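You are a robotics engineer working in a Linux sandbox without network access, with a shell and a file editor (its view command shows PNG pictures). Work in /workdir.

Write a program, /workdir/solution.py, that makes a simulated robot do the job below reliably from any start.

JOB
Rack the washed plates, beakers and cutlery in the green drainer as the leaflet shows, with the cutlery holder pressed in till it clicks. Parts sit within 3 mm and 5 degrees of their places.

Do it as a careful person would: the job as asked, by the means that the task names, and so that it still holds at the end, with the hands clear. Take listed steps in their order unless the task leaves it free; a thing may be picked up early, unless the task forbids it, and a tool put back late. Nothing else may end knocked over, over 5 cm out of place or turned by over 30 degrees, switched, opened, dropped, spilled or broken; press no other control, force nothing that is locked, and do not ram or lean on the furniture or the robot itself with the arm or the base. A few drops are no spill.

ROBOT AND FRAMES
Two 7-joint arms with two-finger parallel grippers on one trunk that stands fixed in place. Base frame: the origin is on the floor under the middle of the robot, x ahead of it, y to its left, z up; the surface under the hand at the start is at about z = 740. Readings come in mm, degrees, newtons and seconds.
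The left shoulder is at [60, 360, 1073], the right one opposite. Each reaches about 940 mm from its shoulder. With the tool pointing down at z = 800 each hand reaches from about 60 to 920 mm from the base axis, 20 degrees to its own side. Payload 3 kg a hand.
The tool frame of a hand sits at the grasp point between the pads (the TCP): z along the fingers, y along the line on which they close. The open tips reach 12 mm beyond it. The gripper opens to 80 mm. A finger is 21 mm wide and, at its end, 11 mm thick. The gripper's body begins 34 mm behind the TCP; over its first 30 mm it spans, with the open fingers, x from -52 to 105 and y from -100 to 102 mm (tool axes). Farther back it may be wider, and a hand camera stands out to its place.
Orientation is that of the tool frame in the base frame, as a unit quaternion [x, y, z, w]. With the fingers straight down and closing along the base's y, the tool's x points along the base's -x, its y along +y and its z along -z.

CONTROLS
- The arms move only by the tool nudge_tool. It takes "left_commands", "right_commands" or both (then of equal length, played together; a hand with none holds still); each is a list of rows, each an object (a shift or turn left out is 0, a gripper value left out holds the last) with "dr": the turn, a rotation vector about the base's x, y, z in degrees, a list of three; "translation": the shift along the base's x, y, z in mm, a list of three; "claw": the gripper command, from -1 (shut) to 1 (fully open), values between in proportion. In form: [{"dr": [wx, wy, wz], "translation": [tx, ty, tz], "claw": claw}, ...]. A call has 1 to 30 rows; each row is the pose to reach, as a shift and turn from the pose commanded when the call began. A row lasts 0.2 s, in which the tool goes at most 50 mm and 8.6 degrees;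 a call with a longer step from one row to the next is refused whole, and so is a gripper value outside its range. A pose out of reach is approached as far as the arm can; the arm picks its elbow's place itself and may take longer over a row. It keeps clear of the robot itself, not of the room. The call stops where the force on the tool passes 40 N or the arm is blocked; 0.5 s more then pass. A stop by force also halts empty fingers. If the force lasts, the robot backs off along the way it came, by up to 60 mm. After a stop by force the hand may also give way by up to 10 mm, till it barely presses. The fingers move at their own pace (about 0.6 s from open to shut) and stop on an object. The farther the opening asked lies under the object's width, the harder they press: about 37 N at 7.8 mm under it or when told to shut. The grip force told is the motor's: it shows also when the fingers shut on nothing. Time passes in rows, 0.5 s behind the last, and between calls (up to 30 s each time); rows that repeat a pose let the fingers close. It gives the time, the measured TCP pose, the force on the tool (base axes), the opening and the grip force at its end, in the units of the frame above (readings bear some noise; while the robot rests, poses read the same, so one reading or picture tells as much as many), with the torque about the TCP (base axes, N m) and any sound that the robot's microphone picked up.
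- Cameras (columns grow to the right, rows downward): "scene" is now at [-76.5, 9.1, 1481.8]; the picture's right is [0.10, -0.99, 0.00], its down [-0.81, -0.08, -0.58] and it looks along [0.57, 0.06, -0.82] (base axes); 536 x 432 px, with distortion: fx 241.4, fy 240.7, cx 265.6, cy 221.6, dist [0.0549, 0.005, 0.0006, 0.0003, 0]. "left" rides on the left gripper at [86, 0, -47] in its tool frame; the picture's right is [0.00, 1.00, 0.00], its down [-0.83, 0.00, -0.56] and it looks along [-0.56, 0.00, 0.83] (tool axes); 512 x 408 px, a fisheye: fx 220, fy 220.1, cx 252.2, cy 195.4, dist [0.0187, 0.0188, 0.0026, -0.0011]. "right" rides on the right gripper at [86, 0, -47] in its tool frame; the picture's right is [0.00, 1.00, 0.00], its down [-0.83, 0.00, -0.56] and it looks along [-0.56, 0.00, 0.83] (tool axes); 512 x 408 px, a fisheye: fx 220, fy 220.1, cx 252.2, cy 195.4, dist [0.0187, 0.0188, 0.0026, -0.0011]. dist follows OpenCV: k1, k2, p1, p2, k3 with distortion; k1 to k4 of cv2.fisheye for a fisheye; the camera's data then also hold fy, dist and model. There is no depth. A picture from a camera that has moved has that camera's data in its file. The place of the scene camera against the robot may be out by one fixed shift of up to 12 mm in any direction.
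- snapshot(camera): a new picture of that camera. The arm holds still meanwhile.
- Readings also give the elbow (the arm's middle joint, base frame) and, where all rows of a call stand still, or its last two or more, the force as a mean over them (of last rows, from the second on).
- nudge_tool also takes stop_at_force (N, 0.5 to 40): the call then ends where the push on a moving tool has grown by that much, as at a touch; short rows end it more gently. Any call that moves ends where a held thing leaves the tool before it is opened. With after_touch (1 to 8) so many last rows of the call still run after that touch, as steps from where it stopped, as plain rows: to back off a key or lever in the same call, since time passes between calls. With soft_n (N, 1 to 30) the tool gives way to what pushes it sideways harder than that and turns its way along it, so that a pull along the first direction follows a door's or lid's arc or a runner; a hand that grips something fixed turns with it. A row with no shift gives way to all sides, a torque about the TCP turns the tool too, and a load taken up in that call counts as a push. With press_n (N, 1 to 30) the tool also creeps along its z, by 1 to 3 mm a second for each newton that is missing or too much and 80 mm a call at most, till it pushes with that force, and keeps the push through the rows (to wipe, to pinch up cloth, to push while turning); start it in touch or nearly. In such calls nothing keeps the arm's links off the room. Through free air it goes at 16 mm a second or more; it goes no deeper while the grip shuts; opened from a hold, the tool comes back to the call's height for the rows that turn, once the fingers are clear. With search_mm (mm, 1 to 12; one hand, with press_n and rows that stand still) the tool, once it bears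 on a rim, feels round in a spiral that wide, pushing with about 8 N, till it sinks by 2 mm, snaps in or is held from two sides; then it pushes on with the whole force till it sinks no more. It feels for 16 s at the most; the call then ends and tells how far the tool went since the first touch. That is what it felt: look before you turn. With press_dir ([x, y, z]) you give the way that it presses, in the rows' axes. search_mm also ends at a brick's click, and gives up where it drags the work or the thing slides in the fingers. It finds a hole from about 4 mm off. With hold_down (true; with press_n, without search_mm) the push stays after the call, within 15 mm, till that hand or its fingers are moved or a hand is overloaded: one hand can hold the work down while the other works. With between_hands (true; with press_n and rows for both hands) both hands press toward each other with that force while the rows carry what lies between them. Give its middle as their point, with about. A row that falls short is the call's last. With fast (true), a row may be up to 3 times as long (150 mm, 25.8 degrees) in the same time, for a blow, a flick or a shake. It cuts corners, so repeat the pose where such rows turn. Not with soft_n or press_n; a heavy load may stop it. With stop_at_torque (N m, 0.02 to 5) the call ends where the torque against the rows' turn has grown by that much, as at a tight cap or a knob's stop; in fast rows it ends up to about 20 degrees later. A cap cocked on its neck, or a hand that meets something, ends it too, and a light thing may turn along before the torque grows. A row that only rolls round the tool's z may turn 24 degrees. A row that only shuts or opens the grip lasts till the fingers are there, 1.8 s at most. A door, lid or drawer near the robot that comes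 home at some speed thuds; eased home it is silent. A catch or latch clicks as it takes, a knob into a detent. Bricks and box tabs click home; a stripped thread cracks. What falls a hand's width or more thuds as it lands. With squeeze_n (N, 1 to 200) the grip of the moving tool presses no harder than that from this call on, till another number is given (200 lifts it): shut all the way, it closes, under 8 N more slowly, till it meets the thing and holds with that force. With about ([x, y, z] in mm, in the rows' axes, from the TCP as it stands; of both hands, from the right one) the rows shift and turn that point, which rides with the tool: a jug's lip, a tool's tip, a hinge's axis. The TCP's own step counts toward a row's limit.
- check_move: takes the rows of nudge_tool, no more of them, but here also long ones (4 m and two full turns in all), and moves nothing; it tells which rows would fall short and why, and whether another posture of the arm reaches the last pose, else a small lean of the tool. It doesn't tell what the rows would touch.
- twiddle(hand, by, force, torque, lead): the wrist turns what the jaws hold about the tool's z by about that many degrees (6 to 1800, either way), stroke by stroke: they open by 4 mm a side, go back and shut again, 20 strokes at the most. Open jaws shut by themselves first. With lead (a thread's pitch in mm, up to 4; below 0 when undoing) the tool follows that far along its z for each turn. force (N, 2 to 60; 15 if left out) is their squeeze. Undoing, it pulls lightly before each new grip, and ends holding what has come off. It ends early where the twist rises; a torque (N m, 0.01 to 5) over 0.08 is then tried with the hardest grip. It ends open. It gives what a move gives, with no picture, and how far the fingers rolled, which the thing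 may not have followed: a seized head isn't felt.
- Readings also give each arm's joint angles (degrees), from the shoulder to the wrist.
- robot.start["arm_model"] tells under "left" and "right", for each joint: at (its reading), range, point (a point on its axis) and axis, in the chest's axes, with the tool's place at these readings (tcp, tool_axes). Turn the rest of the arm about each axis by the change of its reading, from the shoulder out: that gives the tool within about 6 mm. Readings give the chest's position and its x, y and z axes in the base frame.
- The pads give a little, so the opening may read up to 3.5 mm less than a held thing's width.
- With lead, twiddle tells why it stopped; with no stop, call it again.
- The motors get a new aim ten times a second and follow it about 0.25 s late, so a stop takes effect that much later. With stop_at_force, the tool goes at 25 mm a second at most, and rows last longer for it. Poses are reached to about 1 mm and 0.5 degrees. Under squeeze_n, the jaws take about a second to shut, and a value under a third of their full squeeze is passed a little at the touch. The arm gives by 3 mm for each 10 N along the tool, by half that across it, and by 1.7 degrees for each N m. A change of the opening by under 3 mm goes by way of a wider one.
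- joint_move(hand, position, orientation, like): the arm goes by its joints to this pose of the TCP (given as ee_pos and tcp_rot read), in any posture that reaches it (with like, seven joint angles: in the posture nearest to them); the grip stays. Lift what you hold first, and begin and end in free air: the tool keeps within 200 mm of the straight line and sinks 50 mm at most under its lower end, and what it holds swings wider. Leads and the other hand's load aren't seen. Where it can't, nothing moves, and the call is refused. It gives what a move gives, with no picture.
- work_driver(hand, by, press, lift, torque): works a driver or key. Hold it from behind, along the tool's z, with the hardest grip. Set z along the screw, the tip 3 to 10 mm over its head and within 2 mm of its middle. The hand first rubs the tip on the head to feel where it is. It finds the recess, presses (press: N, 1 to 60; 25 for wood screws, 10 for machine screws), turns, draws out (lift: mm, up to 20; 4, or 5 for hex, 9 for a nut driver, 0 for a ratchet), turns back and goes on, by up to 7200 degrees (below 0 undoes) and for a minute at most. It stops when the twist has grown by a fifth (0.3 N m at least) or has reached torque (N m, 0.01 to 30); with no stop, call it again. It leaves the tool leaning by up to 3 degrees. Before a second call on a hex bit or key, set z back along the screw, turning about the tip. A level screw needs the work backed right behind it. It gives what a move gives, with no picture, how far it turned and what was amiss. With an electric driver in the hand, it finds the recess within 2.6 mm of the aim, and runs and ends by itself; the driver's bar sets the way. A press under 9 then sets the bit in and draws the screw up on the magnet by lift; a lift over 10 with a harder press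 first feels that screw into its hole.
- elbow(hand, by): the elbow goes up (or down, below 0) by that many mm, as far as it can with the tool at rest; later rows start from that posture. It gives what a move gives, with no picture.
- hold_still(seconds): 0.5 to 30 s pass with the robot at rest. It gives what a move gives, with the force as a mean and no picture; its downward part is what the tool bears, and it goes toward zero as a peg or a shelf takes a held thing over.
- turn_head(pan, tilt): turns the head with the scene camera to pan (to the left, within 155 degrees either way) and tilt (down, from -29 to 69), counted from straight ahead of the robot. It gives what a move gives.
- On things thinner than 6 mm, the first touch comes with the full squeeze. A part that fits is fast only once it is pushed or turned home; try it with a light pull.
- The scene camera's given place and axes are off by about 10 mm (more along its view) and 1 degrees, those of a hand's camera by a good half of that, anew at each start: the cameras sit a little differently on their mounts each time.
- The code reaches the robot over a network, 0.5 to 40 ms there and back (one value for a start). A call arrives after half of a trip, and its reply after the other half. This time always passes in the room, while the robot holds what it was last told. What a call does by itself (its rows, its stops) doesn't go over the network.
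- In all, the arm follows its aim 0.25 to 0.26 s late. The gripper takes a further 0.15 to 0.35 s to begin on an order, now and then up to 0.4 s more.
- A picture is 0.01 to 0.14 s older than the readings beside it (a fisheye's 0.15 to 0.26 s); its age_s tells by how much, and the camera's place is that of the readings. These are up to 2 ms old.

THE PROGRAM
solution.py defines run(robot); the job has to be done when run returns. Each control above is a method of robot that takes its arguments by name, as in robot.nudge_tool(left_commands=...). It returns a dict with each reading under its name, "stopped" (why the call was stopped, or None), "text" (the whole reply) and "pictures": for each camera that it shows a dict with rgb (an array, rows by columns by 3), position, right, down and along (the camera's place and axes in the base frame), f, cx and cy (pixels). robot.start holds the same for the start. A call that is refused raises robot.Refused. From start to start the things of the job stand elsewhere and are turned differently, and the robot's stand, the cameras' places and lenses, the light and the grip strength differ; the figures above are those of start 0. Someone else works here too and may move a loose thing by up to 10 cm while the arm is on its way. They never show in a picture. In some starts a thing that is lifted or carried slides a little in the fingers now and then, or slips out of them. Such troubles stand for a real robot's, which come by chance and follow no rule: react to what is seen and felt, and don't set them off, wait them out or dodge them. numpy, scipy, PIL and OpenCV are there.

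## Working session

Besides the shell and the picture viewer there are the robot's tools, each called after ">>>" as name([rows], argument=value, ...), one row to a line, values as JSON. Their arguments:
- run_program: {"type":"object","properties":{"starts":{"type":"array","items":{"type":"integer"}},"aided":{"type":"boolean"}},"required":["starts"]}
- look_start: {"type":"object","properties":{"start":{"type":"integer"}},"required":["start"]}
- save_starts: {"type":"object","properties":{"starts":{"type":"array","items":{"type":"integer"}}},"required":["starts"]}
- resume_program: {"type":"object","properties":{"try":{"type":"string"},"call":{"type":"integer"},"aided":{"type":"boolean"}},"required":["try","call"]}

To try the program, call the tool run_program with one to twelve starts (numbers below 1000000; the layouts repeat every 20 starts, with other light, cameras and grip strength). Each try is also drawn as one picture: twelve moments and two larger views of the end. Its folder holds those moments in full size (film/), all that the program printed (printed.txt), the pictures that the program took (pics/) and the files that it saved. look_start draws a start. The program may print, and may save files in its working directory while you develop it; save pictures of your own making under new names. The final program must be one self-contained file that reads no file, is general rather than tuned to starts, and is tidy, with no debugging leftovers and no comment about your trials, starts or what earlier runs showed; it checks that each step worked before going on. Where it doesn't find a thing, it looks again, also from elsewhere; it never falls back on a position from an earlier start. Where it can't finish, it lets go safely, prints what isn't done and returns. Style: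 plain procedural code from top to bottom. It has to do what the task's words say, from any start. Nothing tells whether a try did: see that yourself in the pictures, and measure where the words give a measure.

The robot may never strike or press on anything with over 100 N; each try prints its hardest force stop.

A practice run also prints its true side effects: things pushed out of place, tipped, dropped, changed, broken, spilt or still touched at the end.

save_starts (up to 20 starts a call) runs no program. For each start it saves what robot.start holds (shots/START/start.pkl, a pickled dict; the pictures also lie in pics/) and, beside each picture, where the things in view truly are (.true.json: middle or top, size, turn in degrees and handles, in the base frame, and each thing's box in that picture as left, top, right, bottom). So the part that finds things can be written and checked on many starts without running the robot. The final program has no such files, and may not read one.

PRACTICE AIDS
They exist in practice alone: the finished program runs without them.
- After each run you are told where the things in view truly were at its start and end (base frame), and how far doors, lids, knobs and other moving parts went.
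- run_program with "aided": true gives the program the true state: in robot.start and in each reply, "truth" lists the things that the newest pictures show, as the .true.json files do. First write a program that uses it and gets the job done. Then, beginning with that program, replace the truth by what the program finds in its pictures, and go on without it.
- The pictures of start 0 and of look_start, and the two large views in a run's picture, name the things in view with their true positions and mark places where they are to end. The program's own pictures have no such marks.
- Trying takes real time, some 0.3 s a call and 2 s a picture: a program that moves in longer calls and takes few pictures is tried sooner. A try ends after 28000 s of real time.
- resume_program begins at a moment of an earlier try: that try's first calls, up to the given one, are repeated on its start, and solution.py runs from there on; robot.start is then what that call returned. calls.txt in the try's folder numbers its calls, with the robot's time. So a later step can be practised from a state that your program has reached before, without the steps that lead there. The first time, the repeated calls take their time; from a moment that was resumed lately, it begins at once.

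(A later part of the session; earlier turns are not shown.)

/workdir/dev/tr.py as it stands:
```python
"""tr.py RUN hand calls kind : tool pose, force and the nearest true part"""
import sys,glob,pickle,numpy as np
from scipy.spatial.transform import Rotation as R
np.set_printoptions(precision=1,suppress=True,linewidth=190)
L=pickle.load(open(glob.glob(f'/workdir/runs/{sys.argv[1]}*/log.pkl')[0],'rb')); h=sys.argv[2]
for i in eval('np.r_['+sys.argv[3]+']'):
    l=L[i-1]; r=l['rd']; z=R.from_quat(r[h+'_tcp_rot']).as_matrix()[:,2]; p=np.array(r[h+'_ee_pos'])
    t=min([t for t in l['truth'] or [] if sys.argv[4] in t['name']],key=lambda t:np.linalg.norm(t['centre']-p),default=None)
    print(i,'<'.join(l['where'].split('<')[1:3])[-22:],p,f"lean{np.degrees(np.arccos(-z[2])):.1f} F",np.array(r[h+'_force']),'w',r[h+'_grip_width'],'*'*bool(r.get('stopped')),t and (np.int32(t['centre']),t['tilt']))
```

```bash
cd /workdir; cat src/j_skills.py
```

```text
# ---------------------------------------------------------------- taking and placing

def approach(name):
    """Brings a hand over the part and looks again from there. Gives the hand and the grasp."""
    kind, view = PARTS[name][0], find(name)
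    for _ in range(3):
        hand, way = choose_grasp(name)
        T = STATE["things"][name][1]
        tool = T @ way["tool"]
        STATE["failed grasps"].append((hand, tool))
        set_opening(hand, way["opening"])
        travel(hand, way_in(hand, tool) + way_up(hand, way, T, tool))
        seen, share = refit(name, T, [view, snap(hand)])
        if share < 0.35 or np.linalg.norm(middle_of(kind, seen) - middle_of(kind, T)) > 12:
            break
        remember(name, seen)
        if np.linalg.norm(difference(T, seen)[3:]) < 8:
            return hand, way
    raise RuntimeError("it is no longer where it was")


def reach_in(hand, tool, beyond):
    """Brings the open fingers to the grasp, or by touch as far beyond it as they can go."""
    if follow(hand, [backed(tool, 30)], stop_at_force=8):
        raise RuntimeError("the hand met something")
    settle(hand, backed(tool, 30))
    touched = (follow(hand, [backed(tool, 3)], step=6, stop_at_force=5)
               or follow(hand, [backed(tool, -beyond)], step=1.5, stop_at_force=2.5))
    if apply(inv(tool), tool_pose(hand)[:3, 3])[2] < -4:
        raise RuntimeError("the hand met something")
    if touched:
        follow(hand, [backed(tool_pose(hand), 0.7)])


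def take(name):
    """Finds the part, grips it and lifts it."""
    hand, way = approach(name)
    T = STATE["things"][name][1]
    tool = T @ way["tool"]
    reach_in(hand, tool, 5 * way["pivots"])
    tool = tool_pose(hand)
    width = set_opening(hand, 0, squeeze_n=way["squeeze"])
    if abs(width - way["width"]) > 3 + way["width"] / 6:
        raise RuntimeError(f"the fingers closed to {width:.0f} mm")
    del STATE["things"][name]
    pose = way["pose"] if way["pivots"] else inv(tool) @ T
    lifted = way_up(hand, way, T, tool)
    STATE["held"][hand] = way | {"name": name, "pose": pose, "as taken": pose,
                                 "way up": [tool] + lifted}
    if way["pivots"]:
        swing_up(hand, tool, lifted)
    else:
        follow(hand, lifted, step=15)
    check_grip(hand)


def swing_up(hand, tool, arc):
    """Lifts a plate along the arc, so that it turns upright in the fingers."""
    follow(hand, arc[:2], step=9)
    if reading(hand, "grip_width") > 27:
        follow(hand, [tool], step=9)
        STATE["held"][hand] = None
        raise RuntimeError("it does not turn in the fingers")
    follow(hand, arc[2:], step=12)


def measure_in_hand(hand):
    """Notes how a plate, a beaker or the holder really lies in the fingers."""
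    hold, tool, view = STATE["held"][hand], tool_pose(hand), snap(hand)
    T, share = refit(hold["name"], tool @ hold["as taken"], [view], held=True)
    if share < 0.7:
        T, share = max((T, share), refit(hold["name"], T, [view], held=True), key=lambda f: f[1])
    if share < 0.35:
        raise RuntimeError("it cannot be made out in the fingers")
    hold["pose"] = inv(tool) @ T


def check_bowl(hand):
    """Makes sure that a piece of cutlery, whose handle is hidden, still lies as it was taken."""
    hold = STATE["held"][hand]
    name, T = hold["name"], tool_pose(hand) @ hold["pose"]
    seen, share = refit(name, T, [snap(hand)], held=True)
    aside = np.linalg.norm(apply(inv(T), bowl_of(PARTS[name][0], seen))[:2])
    leeway = 1 + STATE["tries"][name] / 5
    if share * leeway < 0.35 or aside > 1.9 * leeway:
        raise RuntimeError("it has slid in the fingers")


def destination(hand):
    """Where the held part goes next, and whether that is its place in the drainer."""
    hold = STATE["held"][hand]
    for stage in range(3):
        place = choose_place(hand, hold["name"], hold, stage)
        if place is not None:
            return place, stage == 0
    raise RuntimeError("there is no way to put it down")


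def press(hand, **search):
    """Presses the holder down into its socket, unless it has clicked in already."""
    if not STATE["clicked"]:
        call("nudge_tool", **{hand + "_commands": [{}] * 8}, press_n=28, **search)


def press_ends(hand):
    """Presses with the fingertips on each end cup of the holder in turn, till it clicks."""
    place, tool = STATE["drainer"] @ PARTS["cutlery holder"][2], tool_pose(hand)
    set_opening(hand, 20)
    for x in CUPS[::2] * 2:
        if not STATE["clicked"]:
            on_rim = shift(apply(place, [x, 0, 49.5]) - tool[:3, 3]) @ tool
            follow(hand, [backed(on_rim, 30)], step=15)
            settle(hand, backed(on_rim, 30))
            follow(hand, [on_rim], step=3, stop_at_force=3)
            press(hand)
            follow(hand, [backed(tool_pose(hand), 45)], step=15)


def draw_back(hand):
    """Draws open fingers a little way back along their own direction, and then up."""
    clear = backed(tool_pose(hand), 30)
    follow(hand, [clear, keep_out(hand, shift(0, 0, 35) @ clear)], step=15, rest=2)


def let_go(hand):
    hold = STATE["held"][hand]
    set_opening(hand, max(hold["release"], reading(hand, "grip_width") + 5))
    STATE["held"][hand] = None
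    remember(hold["name"], tool_pose(hand) @ hold["pose"])
    draw_back(hand)


def bring_over(hand):
    """Carries the held part over its destination. Gives the tool's pose for letting go."""
    hold = STATE["held"][hand]
    kind = PARTS[hold["name"]][0]
    place, racks = destination(hand)
    for _ in range(3):
        rise = shift(0, 0, heights_over(kind, racks)[0])
        tool = place @ inv(hold["pose"])
        above = keep_out(hand, rise @ tool)
        travel(hand, [above, tool, backed(tool, 30)])
        check_grip(hand)
        if kind not in CUTLERY:
            measure_in_hand(hand)
            place, racks = destination(hand)
        elif racks:
            check_bowl(hand)
        tool = place @ inv(hold["pose"])
        if np.linalg.norm(difference(above, keep_out(hand, rise @ tool))) < 50:
            return tool, racks
    raise RuntimeError("it keeps shifting in the fingers")


def put(hand):
    """Lowers the held part into its destination and lets go. Tells whether that is the drainer."""
    kind = PARTS[STATE["held"][hand]["name"]][0]
    tool, racks = bring_over(hand)
    aside = STATE["drainer"][:3, 1] * 4 * (kind == "plate")
    above, entry = (shift(aside + height * Z) @ tool for height in heights_over(kind, racks))
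    follow(hand, [keep_out(hand, above), entry], step=15)
    settle(hand, entry)
    way = [shift(aside + 52 * Z) @ tool, shift(38 * Z) @ tool] if kind == "plate" else []
    graze, touch = (6, 4) if kind == "plate" else (3.5, 2.5)
    if not follow(hand, way + [shift(0, 0, 6) @ tool], step=5, stop_at_force=graze):
        follow(hand, [shift(0, 0, -14) @ tool], step=2, stop_at_force=touch)
    check_grip(hand)
    if tool_pose(hand)[2, 3] - tool[2, 3] > 12:
        raise RuntimeError("it does not go down")
    if racks and kind in CUTLERY:
        check_bowl(hand)
    if racks and kind == "holder":
        press(hand)
    let_go(hand)
    STATE["failed grasps"].clear()
    if racks and kind == "holder" and not STATE["clicked"]:
        press_ends(hand)
    return racks


def put_back(hand):
    """Sets the held part down by touch, back along the way it was lifted."""
    way = STATE["held"][hand]["way up"][::-1]
    travel(hand, way)
    follow(hand, way[1:] + [shift(0, 0, -1) @ way[-1]], step=4, stop_at_force=4)
    let_go(hand)


def set_down(hand):
    """Lowers the held part by touch where it is."""
    tool = tool_pose(hand)
    follow(hand, [shift(0, 0, ground(tool[:3, 3]) - tool[2, 3]) @ tool], step=5, stop_at_force=4)
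    let_go(hand)
```

```bash
cd /workdir; cat src/k_job.py
```

```text
# ---------------------------------------------------------------- checking

def misfit(name, T):
    """How far a part is from its place, in mm and degrees; a single view tells height badly."""
    place = STATE["drainer"] @ PARTS[name][2]
    return np.linalg.norm((T - place)[:3, 3] * [1, 1, 0.5]), angle(T[:3, 2], place[:3, 2])


def shows_in_place(name, view):
    """Whether the view bears out that the part sits in its place."""
    kind, _, place = PARTS[name]
    place = STATE["drainer"] @ place
    if kind in CUTLERY:
        T, score = fit_standing(kind, place, view)
        sits = score > 0.27 and misfit(name, T)[1] < 8
    else:
        eye, d, outward = outline(view, name, place[:3, 3], 10)
        T, share = fit_shape(kind, place, [(eye, d, outward)], True, 1, (3, 2, 1, 1, 0.7, 0.7))
        off, askew = misfit(name, T)
        sits = (share > 0.3 and off < (3 if kind == "plate" else 2.5) and askew < 5
                and np.mean(silhouette_gaps(kind, T, eye, d)[0] > 2.5) < 0.12)
    if sits:
        remember(name, T)
    return sits


def sits_right(name, views):
    """Whether the part is in its place, by the views at hand or by new ones, which it adds."""
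    kind, _, place = PARTS[name]
    place = STATE["drainer"] @ place
    if kind == "holder":
        if STATE["clicked"]:
            remember(name, place)
        return STATE["clicked"]
    if kind in CUTLERY:
        target, sides = bowl_of(kind, place), [(-90, 65, 150), (-50, 65, 150), (-130, 65, 150)]
    else:
        headings = (-40, 0, -90) if kind == "plate" else (60, 0, -40)
        target, sides = place[:3, 3], [(heading, 72, 230) for heading in headings]
    if any(shows_in_place(name, view) for view in views):
        return True
    for side in sides:
        views.append(look("left" if kind == "plate" else "right", target, *side))
        if shows_in_place(name, views[-1]):
            return True
    return False


def review():
    """Looks at all that has been racked once more; what has been disturbed is to be done again."""
    views = []
    for name in reversed(PARTS):
        if name in STATE["racked"] and not sits_right(name, views):
            print(f"{name}: it is no longer in its place")
            STATE["racked"].discard(name)


# ---------------------------------------------------------------- the job

STEPS = [[name for name in PARTS if PARTS[name][0] in kinds]
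         for kinds in (["plate"], ["beaker"], ["holder"], CUTLERY)]
TRIES, MOST_SECONDS, MOST_COMPUTING = 12, 2400, 1800


def recover():
    """Draws the hands away from whatever they touch, after a step has gone wrong."""
    for hand in SIDE:
        tool = tool_pose(hand)
        try:
            if STATE["held"][hand]:
                rise = np.clip(STATE["drainer"][2, 3] + 300 - tool[2, 3], 0, 80)
                follow(hand, [keep_out(hand, shift(0, 0, rise) @ tool)], step=15)
            elif tool[2, 3] < STATE["drainer"][2, 3] + 220:
                set_opening(hand, max(reading(hand, "grip_width") + 6, 18))
                draw_back(hand)
        except RuntimeError as trouble:
            print(f"{hand} hand: {trouble}")


def attempt(label, action, *arguments):
    """Runs an action and gives its result; after trouble it frees the hands and gives None."""
    try:
        return action(*arguments)
    except RuntimeError as trouble:
        print(f"{label}: {trouble}")
        STATE["trouble"] = str(trouble)
        recover()
        return None


def empty_hands():
    """Puts back whatever a hand still holds."""
    for hand in SIDE:
        for action in (put_back, put_back, set_down):
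            if STATE["held"][hand]:
                attempt(f"{hand} hand", action, hand)


def rack(name):
    """Takes a part and puts it down, in the drainer if it can. Tells whether it sits there."""
    known = STATE["things"].get(name)
    if known and misfit(name, known[1])[0] < 12 and sits_right(name, []):
        return True
    attempt(name, take, name)
    for hand, _ in product(SIDE, range(1 if PARTS[name][0] in CUTLERY else 3)):
        if STATE["held"][hand] and attempt(name, put, hand):
            return sits_right(name, [])
    return False


def swap_with_twin(name):
    """Lets two loose parts that look alike change names, so that the other is tried next."""
    known = STATE["things"]
    for other in PARTS:
        if (other != name and PARTS[other][:2] == PARTS[name][:2] and other not in STATE["racked"]
                and name in known and other in known):
            mine, theirs = known[name][1], known[other][1]
            remember(name, theirs)
            remember(other, mine)


def do_step(names):
    """Racks the parts of one step. Plates go in from the back; of others, any that can be had."""
    tries = STATE["tries"]
    while todo := [name for name in names if name not in STATE["racked"] and tries[name] < TRIES]:
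        name = todo[0] if PARTS[todo[0]][0] == "plate" else min(todo, key=lambda n: tries[n] // 3)
        STATE["trouble"] = ""
        if (any(STATE["held"].values()) or STATE["readings"]["clock"] > MOST_SECONDS
                or process_time() - STATE["began"] > MOST_COMPUTING):
            return
        if attempt(name, rack, name):
            STATE["racked"].add(name)
        empty_hands()
        if "no way" in STATE["trouble"]:
            swap_with_twin(name)
        tries[name] += 3 if re.search("not found|no way", STATE["trouble"]) else 1


def survey():
    """Finds the drainer, the leaflet, the cutlery and, roughly, the other parts."""
    scene, views = find_drainer()
    find_leaflet(views)
    for name, (_, colour, _) in PARTS.items():
        if colour:
            seen = [place for place in sightings(scene, name) if all(
                np.linalg.norm(place - other) > 30 for other in STATE["last seen"].values())]
            if seen:
                STATE["last seen"][name] = seen[0]
    rests = apply(STATE["drainer"], [-60, -290, 0])
    note_cutlery(look("right", rests, 20, 85, 210), rests)
    return True


def note_loose_parts():
    """Finds the beakers and the holder, so that no part is set down with a hand in their way."""
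    for name in STEPS[1] + STEPS[2]:
        if name not in STATE["things"]:
            attempt(name, find, name)


def do_job():
    """Goes through the leaflet's steps; after each, all that is racked is looked over."""
    for count in range(1, len(STEPS) + 1):
        if count == len(STEPS) and "cutlery holder" not in STATE["racked"]:
            return
        if count == 2:
            note_loose_parts()
        for _ in range(3):
            for names in STEPS[:count]:
                do_step(names)
            racked = set(STATE["racked"])
            attempt("review", review)
            if STATE["racked"] == racked:
                break


def run(robot):
    STATE.update(robot=robot, readings=dict(robot.start), drainer=shift(450, 0, 750), things={},
                 gains={}, racked=set(), held=dict.fromkeys(SIDE), clicked=False, began=process_time(),
                 mounts=dict.fromkeys(SIDE, CAMERA_MOUNT), tries=dict.fromkeys(PARTS, 0))
    STATE["last seen"], STATE["failed grasps"] = {}, []
    for hand in SIDE:
        STATE["things"][hand + " pedestal"] = ("pedestal", shift(shoulder(hand)))
    if attempt("survey", survey) or attempt("survey", survey):
        do_job()
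    empty_hands()
    for hand in SIDE:
        attempt(f"{hand} hand", park, hand)
    missing = [name for name in PARTS if name not in STATE["racked"]]
    print("Not done: " + ", ".join(missing) if missing else "Everything is racked.")
```

```bash
cd /workdir; cat src/i_plan.py src/b_shapes.py
```

```text
# ---------------------------------------------------------------- choosing a grasp and a place

# A plate that is pinched by its wall hangs in the tool frame like this.
HANGING_PLATE = frame([0, -15, 60.5], np.array([0, -0.934, -0.358]), X)


def grasp(cost, tool, opening, width, release, squeeze=200, hanging=None):
    """A way to hold a part: the tool in the part's frame, and the part in the tool's afterward."""
    return {"cost": cost, "tool": tool, "opening": opening, "width": width, "release": release,
            "squeeze": squeeze, "pivots": hanging is not None,
            "pose": inv(tool) if hanging is None else hanging}


def plate_grasps(T):
    """A flat plate is pinched across its wall and swings upright; a steep one as it stands."""
    for spin in range(0, 360, 15):
        for flip, cost in ((np.eye(4), 0), (HALF_TURN, 15)):
            if T[2, 2] > 0.6:
                for lean, radius, height, width in ((10, 60.5, 5.3, 27), (0, 59, 3.5, 30)):
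                    tool = turn(Z, spin) @ shift(0, radius, height) @ turn(X, -lean) @ DOWN @ flip
                    yield grasp(cost + 25 * (lean == 0), tool, 44, width, 20, 200, flip @ HANGING_PLATE)
            elif T[2, 2] > -0.8:
                yield grasp(cost, turn(Z, spin) @ inv(HANGING_PLATE) @ flip, 17, 5, 17)


def beaker_grasps(T):
    """Over the closed end; or else across the side, the tool at an angle to the axis."""
    for spin in range(0, 360, 15):
        for cost, extra, opening in ((0, 0, 70), (25, 0, 58), (25, 7.5, 58)):
            yield grasp(cost, turn(Z, spin + extra) @ shift(0, 0, 33) @ DOWN, opening, 47, 52)
        for slant in (30, 45, 60, 75, 90, 110, 130, 150):
            for height in (24, 12, 0, -14, -28):
                for side in (1, -1):
                    tool = turn(Z, spin) @ shift(0, 0, height) @ turn(Y, side * slant) @ DOWN
                    yield grasp(40 + abs(slant - 55) / 3 + abs(height - 14) / 2, tool, 74,
                                52 - height / 7, 68)


def holder_grasps(T):
    """Round the middle cup. On its side: with a finger in each end cup, or by its base."""
    for spin, flip in product((0, 180), (np.eye(4), HALF_TURN)):
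        if T[2, 2] > 0.7:
            yield grasp(0, turn(Z, spin) @ shift(0, 0, 29) @ DOWN @ flip, 56, 31, 42)
        for slant in (41, 45, 50):
            tool = turn(Z, spin + 90) @ shift(0, 0, 30) @ turn(Y, slant) @ DOWN
            yield grasp(slant, tool @ shift(10.5, 0, -12) @ flip, 76, 65, 76)
        for x in (-22.25, 22.25):
            tool = turn(Z, spin) @ frame([x, 19.5, -34.75], -Y, X) @ flip
            yield grasp(60, tool, 24, 5.5, 20)


def cutlery_grasps(kind, T):
    """At the neck, leaning toward the bowl, to stand it up; or along the handle, to shift it."""
    up = np.sign(T[2, 1]) * Y
    holds = [(cost, 0, slant, Z) for slant, cost in ((28, 0), (24, 8), (32, 10), (20, 16))]
    holds += [(40 + back / 8 - slant / 3, back, slant, side)
              for back, slant, side in product((0, 24, 39, 60), (0, -22, -31), (Z, -Z))]
    for (cost, back, slant, side), opening in product(holds, (20, 13)):
        toward = -np.cos(np.radians(slant)) * up - np.sin(np.radians(slant)) * Z
        tool = frame((NECKS[kind] - back) * Z - Y, toward, side)
        gap = height_over_ground(T @ tool, hand_boxes(20)[:2])
        yield grasp(cost + 20 - opening, shift(max(1.5 - gap, 0) * up) @ tool, opening, 7, 18, 15)


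def grasps_of(kind, T):
    if kind in CUTLERY:
        return cutlery_grasps(kind, T)
    return {"plate": plate_grasps, "beaker": beaker_grasps, "holder": holder_grasps}[kind](T)


def for_a_while(options, seconds):
    """The options, for as long as that much computing time lasts."""
    end = process_time() + seconds
    return takewhile(lambda _: process_time() < end, options)


def backed(tool, distance):
    return tool @ shift(0, 0, -distance)


def way_in(hand, tool):
    """From the pose where the hand takes a last look, to the grasp."""
    return [keep_out(hand, backed(tool, 60)), backed(tool, 30), tool]


def way_up(hand, way, T, tool):
    """Straight up from the grasp; for a flat plate, in an arc over its far edge."""
    inward = unit((T[:3, 3] - tool[:3, 3]) * [1, 1, 0])
    arc = ((0, 10), (5, 35), (20, 70), (42, 100), (62, 125), (66, 150))
    poses = [shift(side * inward + up * Z) @ tool
             for side, up in (arc if way["pivots"] else ((0, 15), (0, 70)))]
    return poses[:1] + [keep_out(hand, pose) for pose in poses[1:]]


def heights_over(kind, racks):
    """How high over its place a part is brought, and from where on it is lowered slowly."""
    heights = {"plate": (165, 78), "beaker": (95, 66), "holder": (40, 20)}
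    return heights.get(kind, (90, 76)) if racks else (40, 15)


def can_take(hand, way, name, T, margin):
    tool, points = T @ way["tool"], obstacles(name)
    own = apply(T, SHAPES[PARTS[name][0]])
    return (all(is_free(hand, pose, way["opening"], points, margin)
                for pose in way_in(hand, tool)[::-1])
            and clearance(tool, hand_boxes(way["opening"])[6:], own) > 3)


def rack_places(name, hold):
    """The part's place in the drainer, in each turn that the leaflet leaves free, best first."""
    kind, _, place = PARTS[name]
    place = STATE["drainer"] @ place
    if kind in CUTLERY:
        return [shift(0, 0, drop) @ place for drop in range(0, 12, 3)]
    if kind != "plate" and hold["pose"][2, 2] > -0.9:
        return []
    if kind == "holder":
        return [place, place @ HALF_TURN]
    if kind == "plate":  # it passes the dividers upright, and leans back once it is let go
        place = shift(-2 * STATE["drainer"][:3, 1]) @ place @ turn(X, 3)
    poses, tool = [place @ turn(Z, spin) for spin in range(0, 360, 5)], inv(hold["pose"])
    if kind == "plate":
        return [min((T for T in poses if (T @ tool)[2, 2] < 0), key=lambda T: abs((T @ tool)[2, 0]))]
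    return sorted(poses, key=lambda T: abs((T @ tool)[1, 1]))[:38]


def free_spots(name, radius):
    """Level places on the board or table with nothing within the radius, nearest the part first."""
    D, points = STATE["drainer"], obstacles(name)[::2, :2]
    spots = apply(D, sheet([-130, -500, 0], [270, -500, 0], [-130, 520, 0], 25))
    spots[:, 2] = ground(spots)
    for hand in SIDE:
        spots = spots[np.linalg.norm((spots - shoulder(hand))[:, :2], axis=1) > 350]
    spots = spots[np.argsort(np.linalg.norm((spots - STATE["last seen"][name])[:, :2], axis=1))]
    return list(islice((spot for spot in spots if np.ptp(ground(spot + ring(radius, 0, 12))) < 1
                        and np.linalg.norm(points - spot[:2], axis=1).min() > radius + 12), 60))


def resting(kind, T, spot):
    """The pose T moved so that the part stands on the ground at the spot."""
    T = shift(spot - middle_of(kind, T)) @ T
    return shift(0, 0, sinkage(kind, T)[0]) @ T


def upright_places(hand, name, hold):
    """Where a beaker or the holder can be stood up for a better grasp."""
    kind = PARTS[name][0]
    lowest = apply(inv(hold["pose"]), box_points(hand_boxes(80)))[:, 2].min()
    if kind != "plate" and lowest > SHAPES[kind][:, 2].min() - BOARD_THICKNESS + 3:
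        for spot in free_spots(name, 36 if kind == "beaker" else 66):
            poses = [resting(kind, turn(Z, yaw), spot) for yaw in range(0, 360, 30)]
            yield from sorted(poses, key=lambda T: -comfort(hand, T @ inv(hold["pose"])))[:4]


def cutlery_places(name, hold):
    """Where a piece of cutlery can be laid beside the drainer, as low as the fingertips go."""
    kind, D, others = PARTS[name][0], STATE["drainer"], obstacles(name, "drainer")
    for heading, y, x in product((-90, -45, 0), (-365, -330, 270), range(15, 140, 30)):
        bowl, turned_over = apply(D, [x, y, 0]), hold["pose"][2, 1] > 0
        T = lying_pose(kind, bowl, bearing(D[:3, 0]) + heading, turned_over)
        gap = height_over_ground(T @ inv(hold["pose"]), hand_boxes(20)[:2])
        if clearance(T, [(shift(0, 0, 95), (26, 30, 100))], others) > 6:
            yield shift(0, 0, max(1.5 - gap, 0)) @ T


def lying_places(name, hold):
    """Where a beaker or the holder can be laid down with its top toward an arm."""
    kind = PARTS[name][0]
    T = inv(frame(np.zeros(3), -inv(hold["pose"])[:3, 2] * [1, 1, 0], Z))
    if kind in ("beaker", "holder"):
        radius, taper = (52, 4) if kind == "beaker" else (76, 0)
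        for spot, yaw in product(free_spots(name, radius)[::2], (0, 40, -40, 80, -80)):
            toward = bearing(shoulder(nearer_hand(spot)) - spot)
            yield resting(kind, turn(Z, toward + yaw) @ turn(Y, taper) @ T, spot)


def can_place(hand, name, hold, place, spare=0):
    """Whether the hand can set the part down there and get away, with that much room to spare."""
    tool, points = place @ inv(hold["pose"]), obstacles(name)
    ways_out = (backed(tool, 30), shift(0, 0, 70) @ backed(tool, 30), shift(0, 0, 70) @ tool)
    return all(is_free(hand, pose, hold["release"] + 2 * spare, points, 1.5 + spare / 2)
               for pose in [tool] + [keep_out(hand, pose) for pose in ways_out])


def cost_of(hand, way, kind, T, least):
    """How poor a way to take a part at that pose is; endless if it has not that least comfort."""
    tool = T @ way["tool"]
    q, ease = best_posture(hand, tool)
    if ease <= least:
        return np.inf
    poses = way_in(hand, tool)[:2] + way_up(hand, way, T, tool)[-1:]
    others, eases = zip(*(best_posture(hand, pose) for pose in poses))
    if min(eases) <= 0 or eases[1] <= least:
        return np.inf
    ease, swing = min(ease, *eases), np.abs(others - q)[:, 4:].max()
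    failures = sum(np.exp(-np.linalg.norm(difference(tool, tried)) / 30)
                   for taker, tried in STATE["failed grasps"] if taker == hand)
    crossing = (hand != nearer_hand(T[:3, 3])) * max(30, abs(T[1, 3]) / 4)
    return (way["cost"] + 2 * max(30 - ease, 0) + 25 * failures + crossing + swing / 5
            + np.abs(q[4:] - REST[4:]).sum() / 20 + 60 * abs(tool[2, 1]) * (kind == "beaker"))


def ways_to_take(name, T, least, tiers=(True, False)):
    """The hands and grasps that can take the part at that pose; the plain and roomy ones first."""
    kind = PARTS[name][0]
    ways = [way for way in grasps_of(kind, T)
            if (T @ way["tool"])[2, 2] < (-0.2 if kind in CUTLERY else -0.55)
            and abs((T @ way["tool"])[2, 1]) < 0.5]
    for plain in tiers:
        options = [(cost_of(hand, way, kind, T, least), hand, way)
                   for hand, way in product(SIDE, ways) if (way["cost"] < 40) == plain]
        options.sort(key=lambda option: option[0])
        for margin in (8, 2.5):
            yield from islice(((hand, way) for cost, hand, way in options
                               if cost < np.inf and can_take(hand, way, name, T, margin)), 40)


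def choose_place(hand, name, hold, stage):
    """A place to which that hand can bring the part, or None.

    Stage 0 is its place in the drainer. From a place of stage 1 it can be racked with a new
    grasp, and from one of stage 2 it can be brought to stage 1.
    """
    if stage == 0:
        places = [(T, comfort(hand, T @ inv(hold["pose"]))) for T in rack_places(name, hold)]
        places = [(T, ease) for T, ease in places if ease > 0]
        spares = (10, 6, 3, 0) if PARTS[name][0] == "beaker" else (0,)
        return next((T for least, spare, (T, ease) in product((40, 0), spares, places)
                     if ease > least and can_place(hand, name, hold, T, spare)), None)
    if stage == 2:
        places = lying_places(name, hold)
    elif PARTS[name][0] in CUTLERY:
        places = cutlery_places(name, hold)
    else:
        places = upright_places(hand, name, hold)
    places = (T for T in places if comfort(hand, T @ inv(hold["pose"])) > 35
              and can_place(hand, name, hold, T))
    for T in for_a_while(places, 20):
        onward = for_a_while(islice(ways_to_take(name, T, 35, [stage == 1]), 10), 10)
        if any(choose_place(taker, name, way, stage - 1) is not None for taker, way in onward):
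            return T
    return None


def choose_grasp(name):
    """The hand and grasp that bring the part to its place, or else a step nearer to it."""
    kind, T = STATE["things"][name]
    if kind in ("plate", "beaker") and abs(T[2, 2]) < 0.9:
        T = frame(T[:3, 3], T[:3, 2], Z)
        remember(name, T)
    for least, stages in ((22 if kind in CUTLERY else 10, 2), (0, 3)):
        for stage, ways in enumerate(tee(ways_to_take(name, T, least), stages)):
            for hand, way in for_a_while(ways, 30):
                if choose_place(hand, name, way, stage) is not None:
                    return hand, way
    raise RuntimeError("there is no way to take it")

# ---------------------------------------------------------------- shapes

def line(a, b, spacing=5):
    count = int(np.ceil(np.linalg.norm(np.subtract(b, a)) / spacing)) + 1
    return np.linspace(a, b, count)


def ring(radius, height, count):
    a = np.arange(count) * 2 * np.pi / count
    return np.column_stack([radius * np.cos(a), radius * np.sin(a), np.full(count, height)])


def lathe(profile, count):
    """Points on the surface that a (radius, height) profile sweeps round the z axis."""
    section = np.vstack([line(a, b, 7) for a, b in zip(profile, profile[1:])])
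    return np.vstack([ring(r, z, count) for r, z in np.unique(section, axis=0)])


def sheet(a, b, c, spacing=8):
    """Points on the parallelogram with corner a and its neighbours b and c."""
    return (line(a, b, spacing)[:, None] + line(a, c, spacing) - a).reshape(-1, 3)


def cutlery_outlines(length, bowl_length, bowl_width, _):
    """Round the handle, which rises along z from the origin, and round the rim of the bowl."""
    side = line([3.3, 0, length - bowl_length - 4], [4.2, 0, 0], 4)
    rim = ring(1, 0, 40)[:, [0, 2, 1]] * [bowl_width / 2, 0, bowl_length / 2]
    return np.vstack([side, side[::-1] * [-1, 1, 1]]), rim + (length - bowl_length / 2) * Z


def cutlery_pieces(kind):
    """The handle, and the bowl with its hollow toward +y."""
    length, bowl_length, bowl_width, depth = CUTLERY[kind]
    dome = lathe(ring(1, 0, 28)[:8, :2], 32)[:, [0, 2, 1]] * [bowl_width / 2, -depth, bowl_length / 2]
    handle = np.vstack([OUTLINES[kind][0] + side * Y for side in (0, -2)])
    return [handle, dome + (length - bowl_length / 2) * Z]


def holder_pieces():
    cup = lathe([(11, -31.5), (16.7, 36.8), (16, 37.5)], 32)
    base = np.vstack([sheet([-64, -17, z], [64, -17, z], [-64, 17, z]) for z in (-37.5, -32)])
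    web = np.vstack([sheet([-44, y, -32], [44, y, -32], [-44, y, 17.5]) for y in (-1.5, 1.5)])
    return [cup + x * X for x in CUPS] + [base, web]


def hull(points):
    return points[ConvexHull(points).vertices]


def drainer_shape():
    corners = [(-120, -165, 38), (120, -165, 38), (120, 165, 38), (-120, 165, 38)]
    rim = [sheet(a, b, np.multiply(a, [1, 1, 0])) for a, b in zip(corners, corners[1:] + corners)]
    floor = sheet([-120, -165, 20], [120, -165, 20], [-120, 165, 20], 12)
    dividers = [sheet([-72, y, 20], [72, y, 20], [-72, y, 88]) for y in DIVIDERS]
    pegs = [lathe([(24, 20), (6, 80)], 12) + [x, PEG_ROW, 0] for x in (-73, 0, 73)]
    rests = [line([-92, -225, 7], [5, -225, 7]), line([-157, -226, 19], [-113, -226, 19])]
    return np.vstack(rim + [floor] + dividers + pegs + rests)


def leaflet_shape():
    """A leaning card and its prop; the origin is the middle of the card's foot."""
    return np.vstack([sheet([x, -214, 0], [x, 214, 0], [134, -214, 265], 9) for x in (0, 193)])


# The drainer's frame lies under its middle, on the board, with the plate slots toward +y.
DIVIDERS = 151.7 - 34.4 * np.arange(5)
PEG_ROW, SOCKET_ROW, FLOOR, BOARD_THICKNESS = -50, -132, 20, 10
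CUPS = (44.5, 0, -44.5)
# The board, the drainer's floor and the two cutlery rests: middle, half sizes and height.
LEVELS = [(0, 65, 180, 485, 0), (0, 0, 115, 160, FLOOR), (-43.5, -225, 49, 4, 8),
          (-135, -226, 22, 4, 19)]

# Plates have z toward the hollow, beakers toward the closed end, the holder toward the mouths.
CUTLERY = {"spoon": (150, 47, 33, 10), "ladle": (185, 48, 48, 21)}
NECKS = {"spoon": 92, "ladle": 123.5}  # how far up the handle the fingers just miss the bowl
OUTLINES = {kind: cutlery_outlines(*sizes) for kind, sizes in CUTLERY.items()}
PIECES = {
    "plate": [lathe([(0, -13), (42, -13), (56, 6)], 64), lathe([(56, 6), (75, 10.5), (75, 12.5)], 64)],
    "beaker": [lathe([(29, -41), (29, -39), (23.4, 39.5), (22, 41), (0, 41)], 40)],
    "holder": holder_pieces(),
    "spoon": cutlery_pieces("spoon"),
    "ladle": cutlery_pieces("ladle"),
    "drainer": [drainer_shape()],
    "leaflet": [leaflet_shape()],
    "pedestal": [lathe([(75, -333), (75, -80)], 32)],
}
SHAPES = {kind: np.vstack(pieces) for kind, pieces in PIECES.items()}
HULLS = {kind: [hull(piece) for piece in pieces] for kind, pieces in PIECES.items()}

# The leaflet's steps in their order: each part's kind, colour and place in the drainer's frame.
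PARTS = {
    "first lime plate": ("plate", "lime", shift(0, 136, 95) @ turn(X, 86)),
    "blue plate": ("plate", "blue", shift(0, 102, 95) @ turn(X, 86)),
    "second lime plate": ("plate", "lime", shift(0, 68, 95) @ turn(X, 86)),
    "pink plate": ("plate", "pink", shift(0, 34, 95) @ turn(X, 86)),
    "purple beaker": ("beaker", "purple", shift(0, PEG_ROW, FLOOR + 41)),
    "yellow beaker": ("beaker", "yellow", shift(73, PEG_ROW, FLOOR + 41)),
    "orange beaker": ("beaker", "orange", shift(-73, PEG_ROW, FLOOR + 41)),
    "cutlery holder": ("holder", "teal", shift(0, SOCKET_ROW, FLOOR + 37.5)),
    "far spoon": ("spoon", None, shift(CUPS[0], SOCKET_ROW + 2.5, FLOOR + 6) @ turn(X, 10.3)),
    "near spoon": ("spoon", None, shift(CUPS[2], SOCKET_ROW + 2.5, FLOOR + 6) @ turn(X, 10.3)),
    "ladle": ("ladle", None, shift(CUPS[1], SOCKET_ROW + 2.5, FLOOR + 6) @ turn(X, 10.3)),
}

DOWN, HALF_TURN = turn(Y, 180), turn(Z, 180)
CAMERA_MOUNT = frame([86, 0, -47], np.array([-0.562, 0, 0.827]), Y)


@cache
def hand_boxes(opening):
    """The hand as boxes in the tool frame, each a pose and half sizes; the fingers come first."""
    finger = [(shift(0, 6, 2.5), (10.5, 6, 9.5)), (shift(0, 12, -8) @ turn(X, 25), (10.5, 6, 16)),
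              (shift(0, 19, -27), (10.5, 9, 7))]
    boxes = [(side @ shift(0, opening / 2, 0) @ T, half) for T, half in finger
             for side in (np.eye(4), HALF_TURN)]
    return boxes + [(shift(0, 0, -72), (29, 104, 40)), (shift(-41, 0, -62), (12, 21, 21)),
                    (CAMERA_MOUNT @ shift(0, 4, -20), (16, 15, 15)),
                    (shift(55, 0, -83), (26, 6, 15)), (shift(0, 0, -135), (16, 100, 23)),
                    (shift(0, 0, -186), (44, 44, 74))]


def box_points(boxes):
    """The corners of the boxes, and the middles of their edges and faces."""
    cube = np.mgrid[-1:2, -1:2, -1:2].reshape(3, -1).T
    return np.vstack([apply(T, cube * half) for T, half in boxes])


def box_distance(boxes, points):
    """How far each point lies outside the boxes; below zero inside."""
    gaps = np.array([np.abs(apply(inv(T), points)) - half for T, half in boxes])
    return (np.linalg.norm(np.maximum(gaps, 0), axis=2) + np.minimum(gaps.max(2), 0)).min(0)


def ground(points):
    """The height of the drainer's floor, the cutlery rests, the board or the table under points."""
    local = apply(inv(STATE["drainer"]), points)
    heights = -BOARD_THICKNESS
    for x, y, half_x, half_y, height in LEVELS:
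        over = (np.abs(local[..., 0] - x) < half_x) & (np.abs(local[..., 1] - y) < half_y)
        heights = np.where(over, height, heights)
    return STATE["drainer"][2, 3] + heights


def obstacles(*without):
    """Points on everything that is known to stand on the table."""
    return np.vstack([np.zeros((0, 3))] + [
        apply(T, SHAPES[kind]) for name, (kind, T) in STATE["things"].items()
        if name not in without])


def clearance(tool, boxes, points):
    """The least gap from the boxes, with the tool at that pose, to the points; 30 at the most."""
    corners = apply(tool, box_points(boxes))
    close = np.all((points > corners.min(0) - 30) & (points < corners.max(0) + 30), axis=1)
    return box_distance(boxes, apply(inv(tool), points[close])).min(initial=30)


def height_over_ground(tool, boxes):
    corners = apply(tool, box_points(boxes))
    return (corners[:, 2] - ground(corners)).min()
```

```bash
cd /workdir; python dev/tr.py 037_start235 right 196:208 beaker; sed -n 198,208p runs/037_start235/calls.txt | cut -c1-400; ls runs/037_start235
```

```text
196 follow<change_posture [ 453.9 -442.5  877.4] lean12.5 F [ 0.5  0.3 -0.2] w 70.1  (array([ 454, -423,  786], dtype=int32), 12)
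197 approach<take [ 453.9 -442.5  877.4] lean12.5 F [ 0.5  0.3 -0.2] w 70.1  (array([ 454, -423,  786], dtype=int32), 12)
198 snap<approach [ 453.9 -442.5  877.4] lean12.5 F [ 0.5  0.3 -0.2] w 70.1  (array([ 454, -423,  786], dtype=int32), 12)
199 follow<reach_in [ 454.  -436.9  847.1] lean12.3 F [ 0.8  0.5 -0.1] w 70.1  (array([ 454, -423,  786], dtype=int32), 12)
200 follow<settle [ 453.8 -435.7  847.5] lean12.3 F [ 0.1 -0.5  0.4] w 70.1  (array([ 454, -423,  786], dtype=int32), 12)
201 follow<reach_in [ 454.6 -431.1  822.2] lean12.3 F [-0.2  0.3  0.3] w 70.1  (array([ 454, -423,  786], dtype=int32), 12)
202 follow<reach_in [ 453.6 -429.9  818.2] lean12.3 F [ 0.1  0.1 -0.6] w 70.1  (array([ 454, -423,  786], dtype=int32), 12)
203 set_opening<take [ 453.6 -430.   818.2] lean12.3 F [ 0.2 -0.7  0.3] w 47.4  (array([ 454, -423,  786], dtype=int32), 12)
204 follow<take [ 453.5 -430.5  888. ] lean12.1 F [ 0.4 -0.9 -0.1] w 0.1 * (array([ 452, -503,  766], dtype=int32), 94)
205 set_opening<check_stop [ 453.5 -430.5  888. ] lean12.1 F [-1.   0.5  0.6] w 0.1  (array([ 556, -454,  781], dtype=int32), 0)
206 set_opening<recover [ 453.6 -430.5  888. ] lean12.1 F [ 0.5 -0.2 -0.5] w 18.0  (array([ 556, -454,  781], dtype=int32), 0)
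207 follow<draw_back [ 452.8 -436.4  952.1] lean12.1 F [-0.2  0.1  0.6] w 18.0  (array([ 556, -454,  781], dtype=int32), 0)
198 278.5 s snapshot
199 280.5 s nudge_tool
200 281.5 s nudge_tool
201 283.4 s nudge_tool
202 284.9 s nudge_tool
203 286.6 s nudge_tool
204 288.9 s nudge_tool
205 289.6 s nudge_tool
206 290.7 s nudge_tool
207 292.8 s nudge_tool
208 295.5 s joint_move
calls.txt
dev.txt
end.pkl
film
film.png
log.pkl
pics
printed.txt
solution.py
state_109.pkl
state_144.pkl
state_190.pkl
state_207.pkl
state_249.pkl
state_282.pkl
state_314.pkl
state_355.pkl
state_37.pkl
state_398.pkl
state_454.pkl
state_504.pkl
state_544.pkl
state_577.pkl
state_76.pkl
views.pkl
```

```bash
cd /workdir; cat dev/tr.py; cat dev/hook.py; grep -l "slipped" runs/03[3-7]*/printed.txt | while read f; do echo $f; grep -n "slipped" $f; done
```

```text
"""tr.py RUN hand calls kind : tool pose, force and the nearest true part"""
import sys,glob,pickle,numpy as np
from scipy.spatial.transform import Rotation as R
np.set_printoptions(precision=1,suppress=True,linewidth=190)
L=pickle.load(open(glob.glob(f'/workdir/runs/{sys.argv[1]}*/log.pkl')[0],'rb')); h=sys.argv[2]
for i in eval('np.r_['+sys.argv[3]+']'):
    l=L[i-1]; r=l['rd']; z=R.from_quat(r[h+'_tcp_rot']).as_matrix()[:,2]; p=np.array(r[h+'_ee_pos'])
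    t=min([t for t in l['truth'] or [] if sys.argv[4] in t['name']],key=lambda t:np.linalg.norm(t['centre']-p),default=None)
    print(i,'<'.join(l['where'].split('<')[1:3])[-22:],p,f"lean{np.degrees(np.arccos(-z[2])):.1f} F",np.array(r[h+'_force']),'w',r[h+'_grip_width'],'*'*bool(r.get('stopped')),t and (np.int32(t['centre']),t['tilt']))


# ---- dev hook
import pickle, sys, time as _time
VIEWS = []; TRUTH = {}; LOG = []
_call, _snap, _run, _rack, _mih, _cg, _letgo, _survey = call, snap, run, rack, measure_in_hand, choose_grasp, let_go, survey
_print = print; _out = None
def print(*a):
    global _out
    _out = _out or open('dev.txt', 'w'); _print(*a, file=_out, flush=True)
np.set_printoptions(precision=1, suppress=True, linewidth=170)
TN={'plate':'small plate','beaker':'beaker','holder':'cutlery holder','spoon':'rice spoon','ladle':'small ladle'}
def truth_of(kind, p):
    t=[t for t in TRUTH.get('now') or [] if t['name']==TN[kind]]
    return min(t,key=lambda t:np.linalg.norm(t['centre']-p)) if t else None
_T0 = _time.time(); WALL = 2300
class Late(Exception): pass
def call(control, **a):
    if _time.time() - _T0 > WALL: raise Late()
    try: r = _call(control, **a)
    except RuntimeError as e:
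        if control == 'joint_move': print('   xx refused', len(LOG), a['hand'], reading(a['hand'], 'joint angles').round(), np.round(a['like']), bool(STATE['held'][a['hand']]))
        raise
    if r.get('truth') is not None: TRUTH['now'] = r['truth']
    if control=='check_move':
        if 'every row is in reach' not in r['text']: print('   ?? check', len(LOG)+1, r['text'][:150].replace('\n',' '))
    known=('stops so far','clock','left_','right_','chest','head','left joints allow','right joints allow','taken')
    for l in r['text'].split('\n'):
        if l.strip() and not l.startswith(known) and 'as much as was asked' not in l and control not in ('elbow','check_move'): print('   >>', len(LOG)+1, control, l.replace('stopped in ','').split('(the readings')[0].split('; the commanded')[0][:110])
    f = sys._getframe(1); names=[]
    while f and f.f_code.co_name != 'run': names.append(f.f_code.co_name); f = f.f_back
    R = STATE['readings']
    LOG.append(dict(control=control, where='<'.join(names), tag=TRUTH.get('tag'), held={h: v and dict(v) for h, v in STATE['held'].items()}, truth=TRUTH.get('now'), rd={k: v for k, v in R.items() if k not in ('pictures', 'truth', 'arm_model')}))
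    return r
def snap(camera):
    v = _snap(camera)
    f = sys._getframe(1); tag = f.f_code.co_name + '<' + f.f_back.f_code.co_name
    VIEWS.append(dict(v, tag=TRUTH.get('tag', '') + ' ' + tag, call=len(LOG), truth=TRUTH.get('now'), mounts=dict(STATE['mounts']), drainer=STATE['drainer'], gains=dict(STATE['gains']), things=dict(STATE['things']), held={h: v and dict(v) for h, v in STATE['held'].items()}, clock=STATE['readings']['clock'], state=pickle.dumps({k: v for k, v in STATE.items() if k not in ('robot', 'readings')})))
    return v
def survey():
    _survey(); D = STATE['drainer']
    print('drainer', D[:3, 3], round(bearing(D[:3, 0]), 2), [difference(CAMERA_MOUNT, STATE['mounts'][h])[:3] for h in SIDE], 'leaflet', STATE['things']['leaflet'][1][:2, 3]); return True
def rack(name):
    TRUTH['tag'] = name; print(f"== {name} call {len(LOG)} t {STATE['readings']['clock']:.0f}")
    pickle.dump(dict({k: v for k, v in STATE.items() if k != 'robot'}, readings={k: v for k, v in STATE['readings'].items() if k not in ('pictures', 'truth', 'arm_model')}), open(f'state_{len(LOG)}.pkl', 'wb'))
    return _rack(name)
def choose_grasp(name):
    t0 = _time.time(); hand, way = _cg(name); kind, T = STATE['things'][name]; tool = T @ way['tool']
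    print(f"   grasp {hand} at {middle_of(kind, T)} tilt {angle(T[:3, 2], Z):.0f}/{bearing(T[:3, 2]):.0f} q {best_posture(hand, tool)[0].round()} cost {way['cost']:.0f} comfort {comfort(hand, tool):.0f} {_time.time() - t0:.1f}s")
    return hand, way
def measure_in_hand(hand):
    hold = STATE['held'][hand]; old = hold['pose']; kind = PARTS[hold['name']][0]; _mih(hand); T = tool_pose(hand) @ hold['pose']; t = truth_of(kind, middle_of(kind, T))
    print(f"   hand: shift {hold['pose'][:3, 3] - old[:3, 3]} turn {angle(old[:3, 2], hold['pose'][:3, 2]):.1f} w {reading(hand, 'grip_width')}", t and f"err {middle_of(kind, T) - t['centre']} tilt {angle(T[:3, 2], Z):.1f}/{t['tilt']}" or '')
def run(robot):
    t0 = _time.time()
    try:
        _run(robot)
        if TRUTH.get('now') is not None:
            TRUTH['tag'] = 'end'; snap('scene'); pickle.dump(TRUTH['now'], open('end.pkl', 'wb'))
    finally:
        pickle.dump(VIEWS, open('views.pkl', 'wb')); pickle.dump(LOG, open('log.pkl', 'wb')); _print('real', round(_time.time() - t0), 'cpu', round(process_time()), 'racked', len(STATE['racked']))
_sip = shows_in_place
def shows_in_place(name, view):
    ok = _sip(name, view)
    if not ok: print('   -- not shown in place:', name, len(VIEWS) - 1)
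    return ok
_review = review
def review():
    TRUTH['tag'] = 'review'; _review()
_refit = refit
def refit(name, T, views, held=False):
    P, s = _refit(name, T, views, held); kind = PARTS[name][0]
    if held and kind in CUTLERY:
        t = truth_of(kind, T[:3,3]+70*T[:3,2]); print(f"   bowl {s:.2f} {apply(inv(T), bowl_of(kind, P))[:2]} tilt {angle(T[:3, 2], Z):.1f}/{t and t['tilt']}")
    return P, s
```

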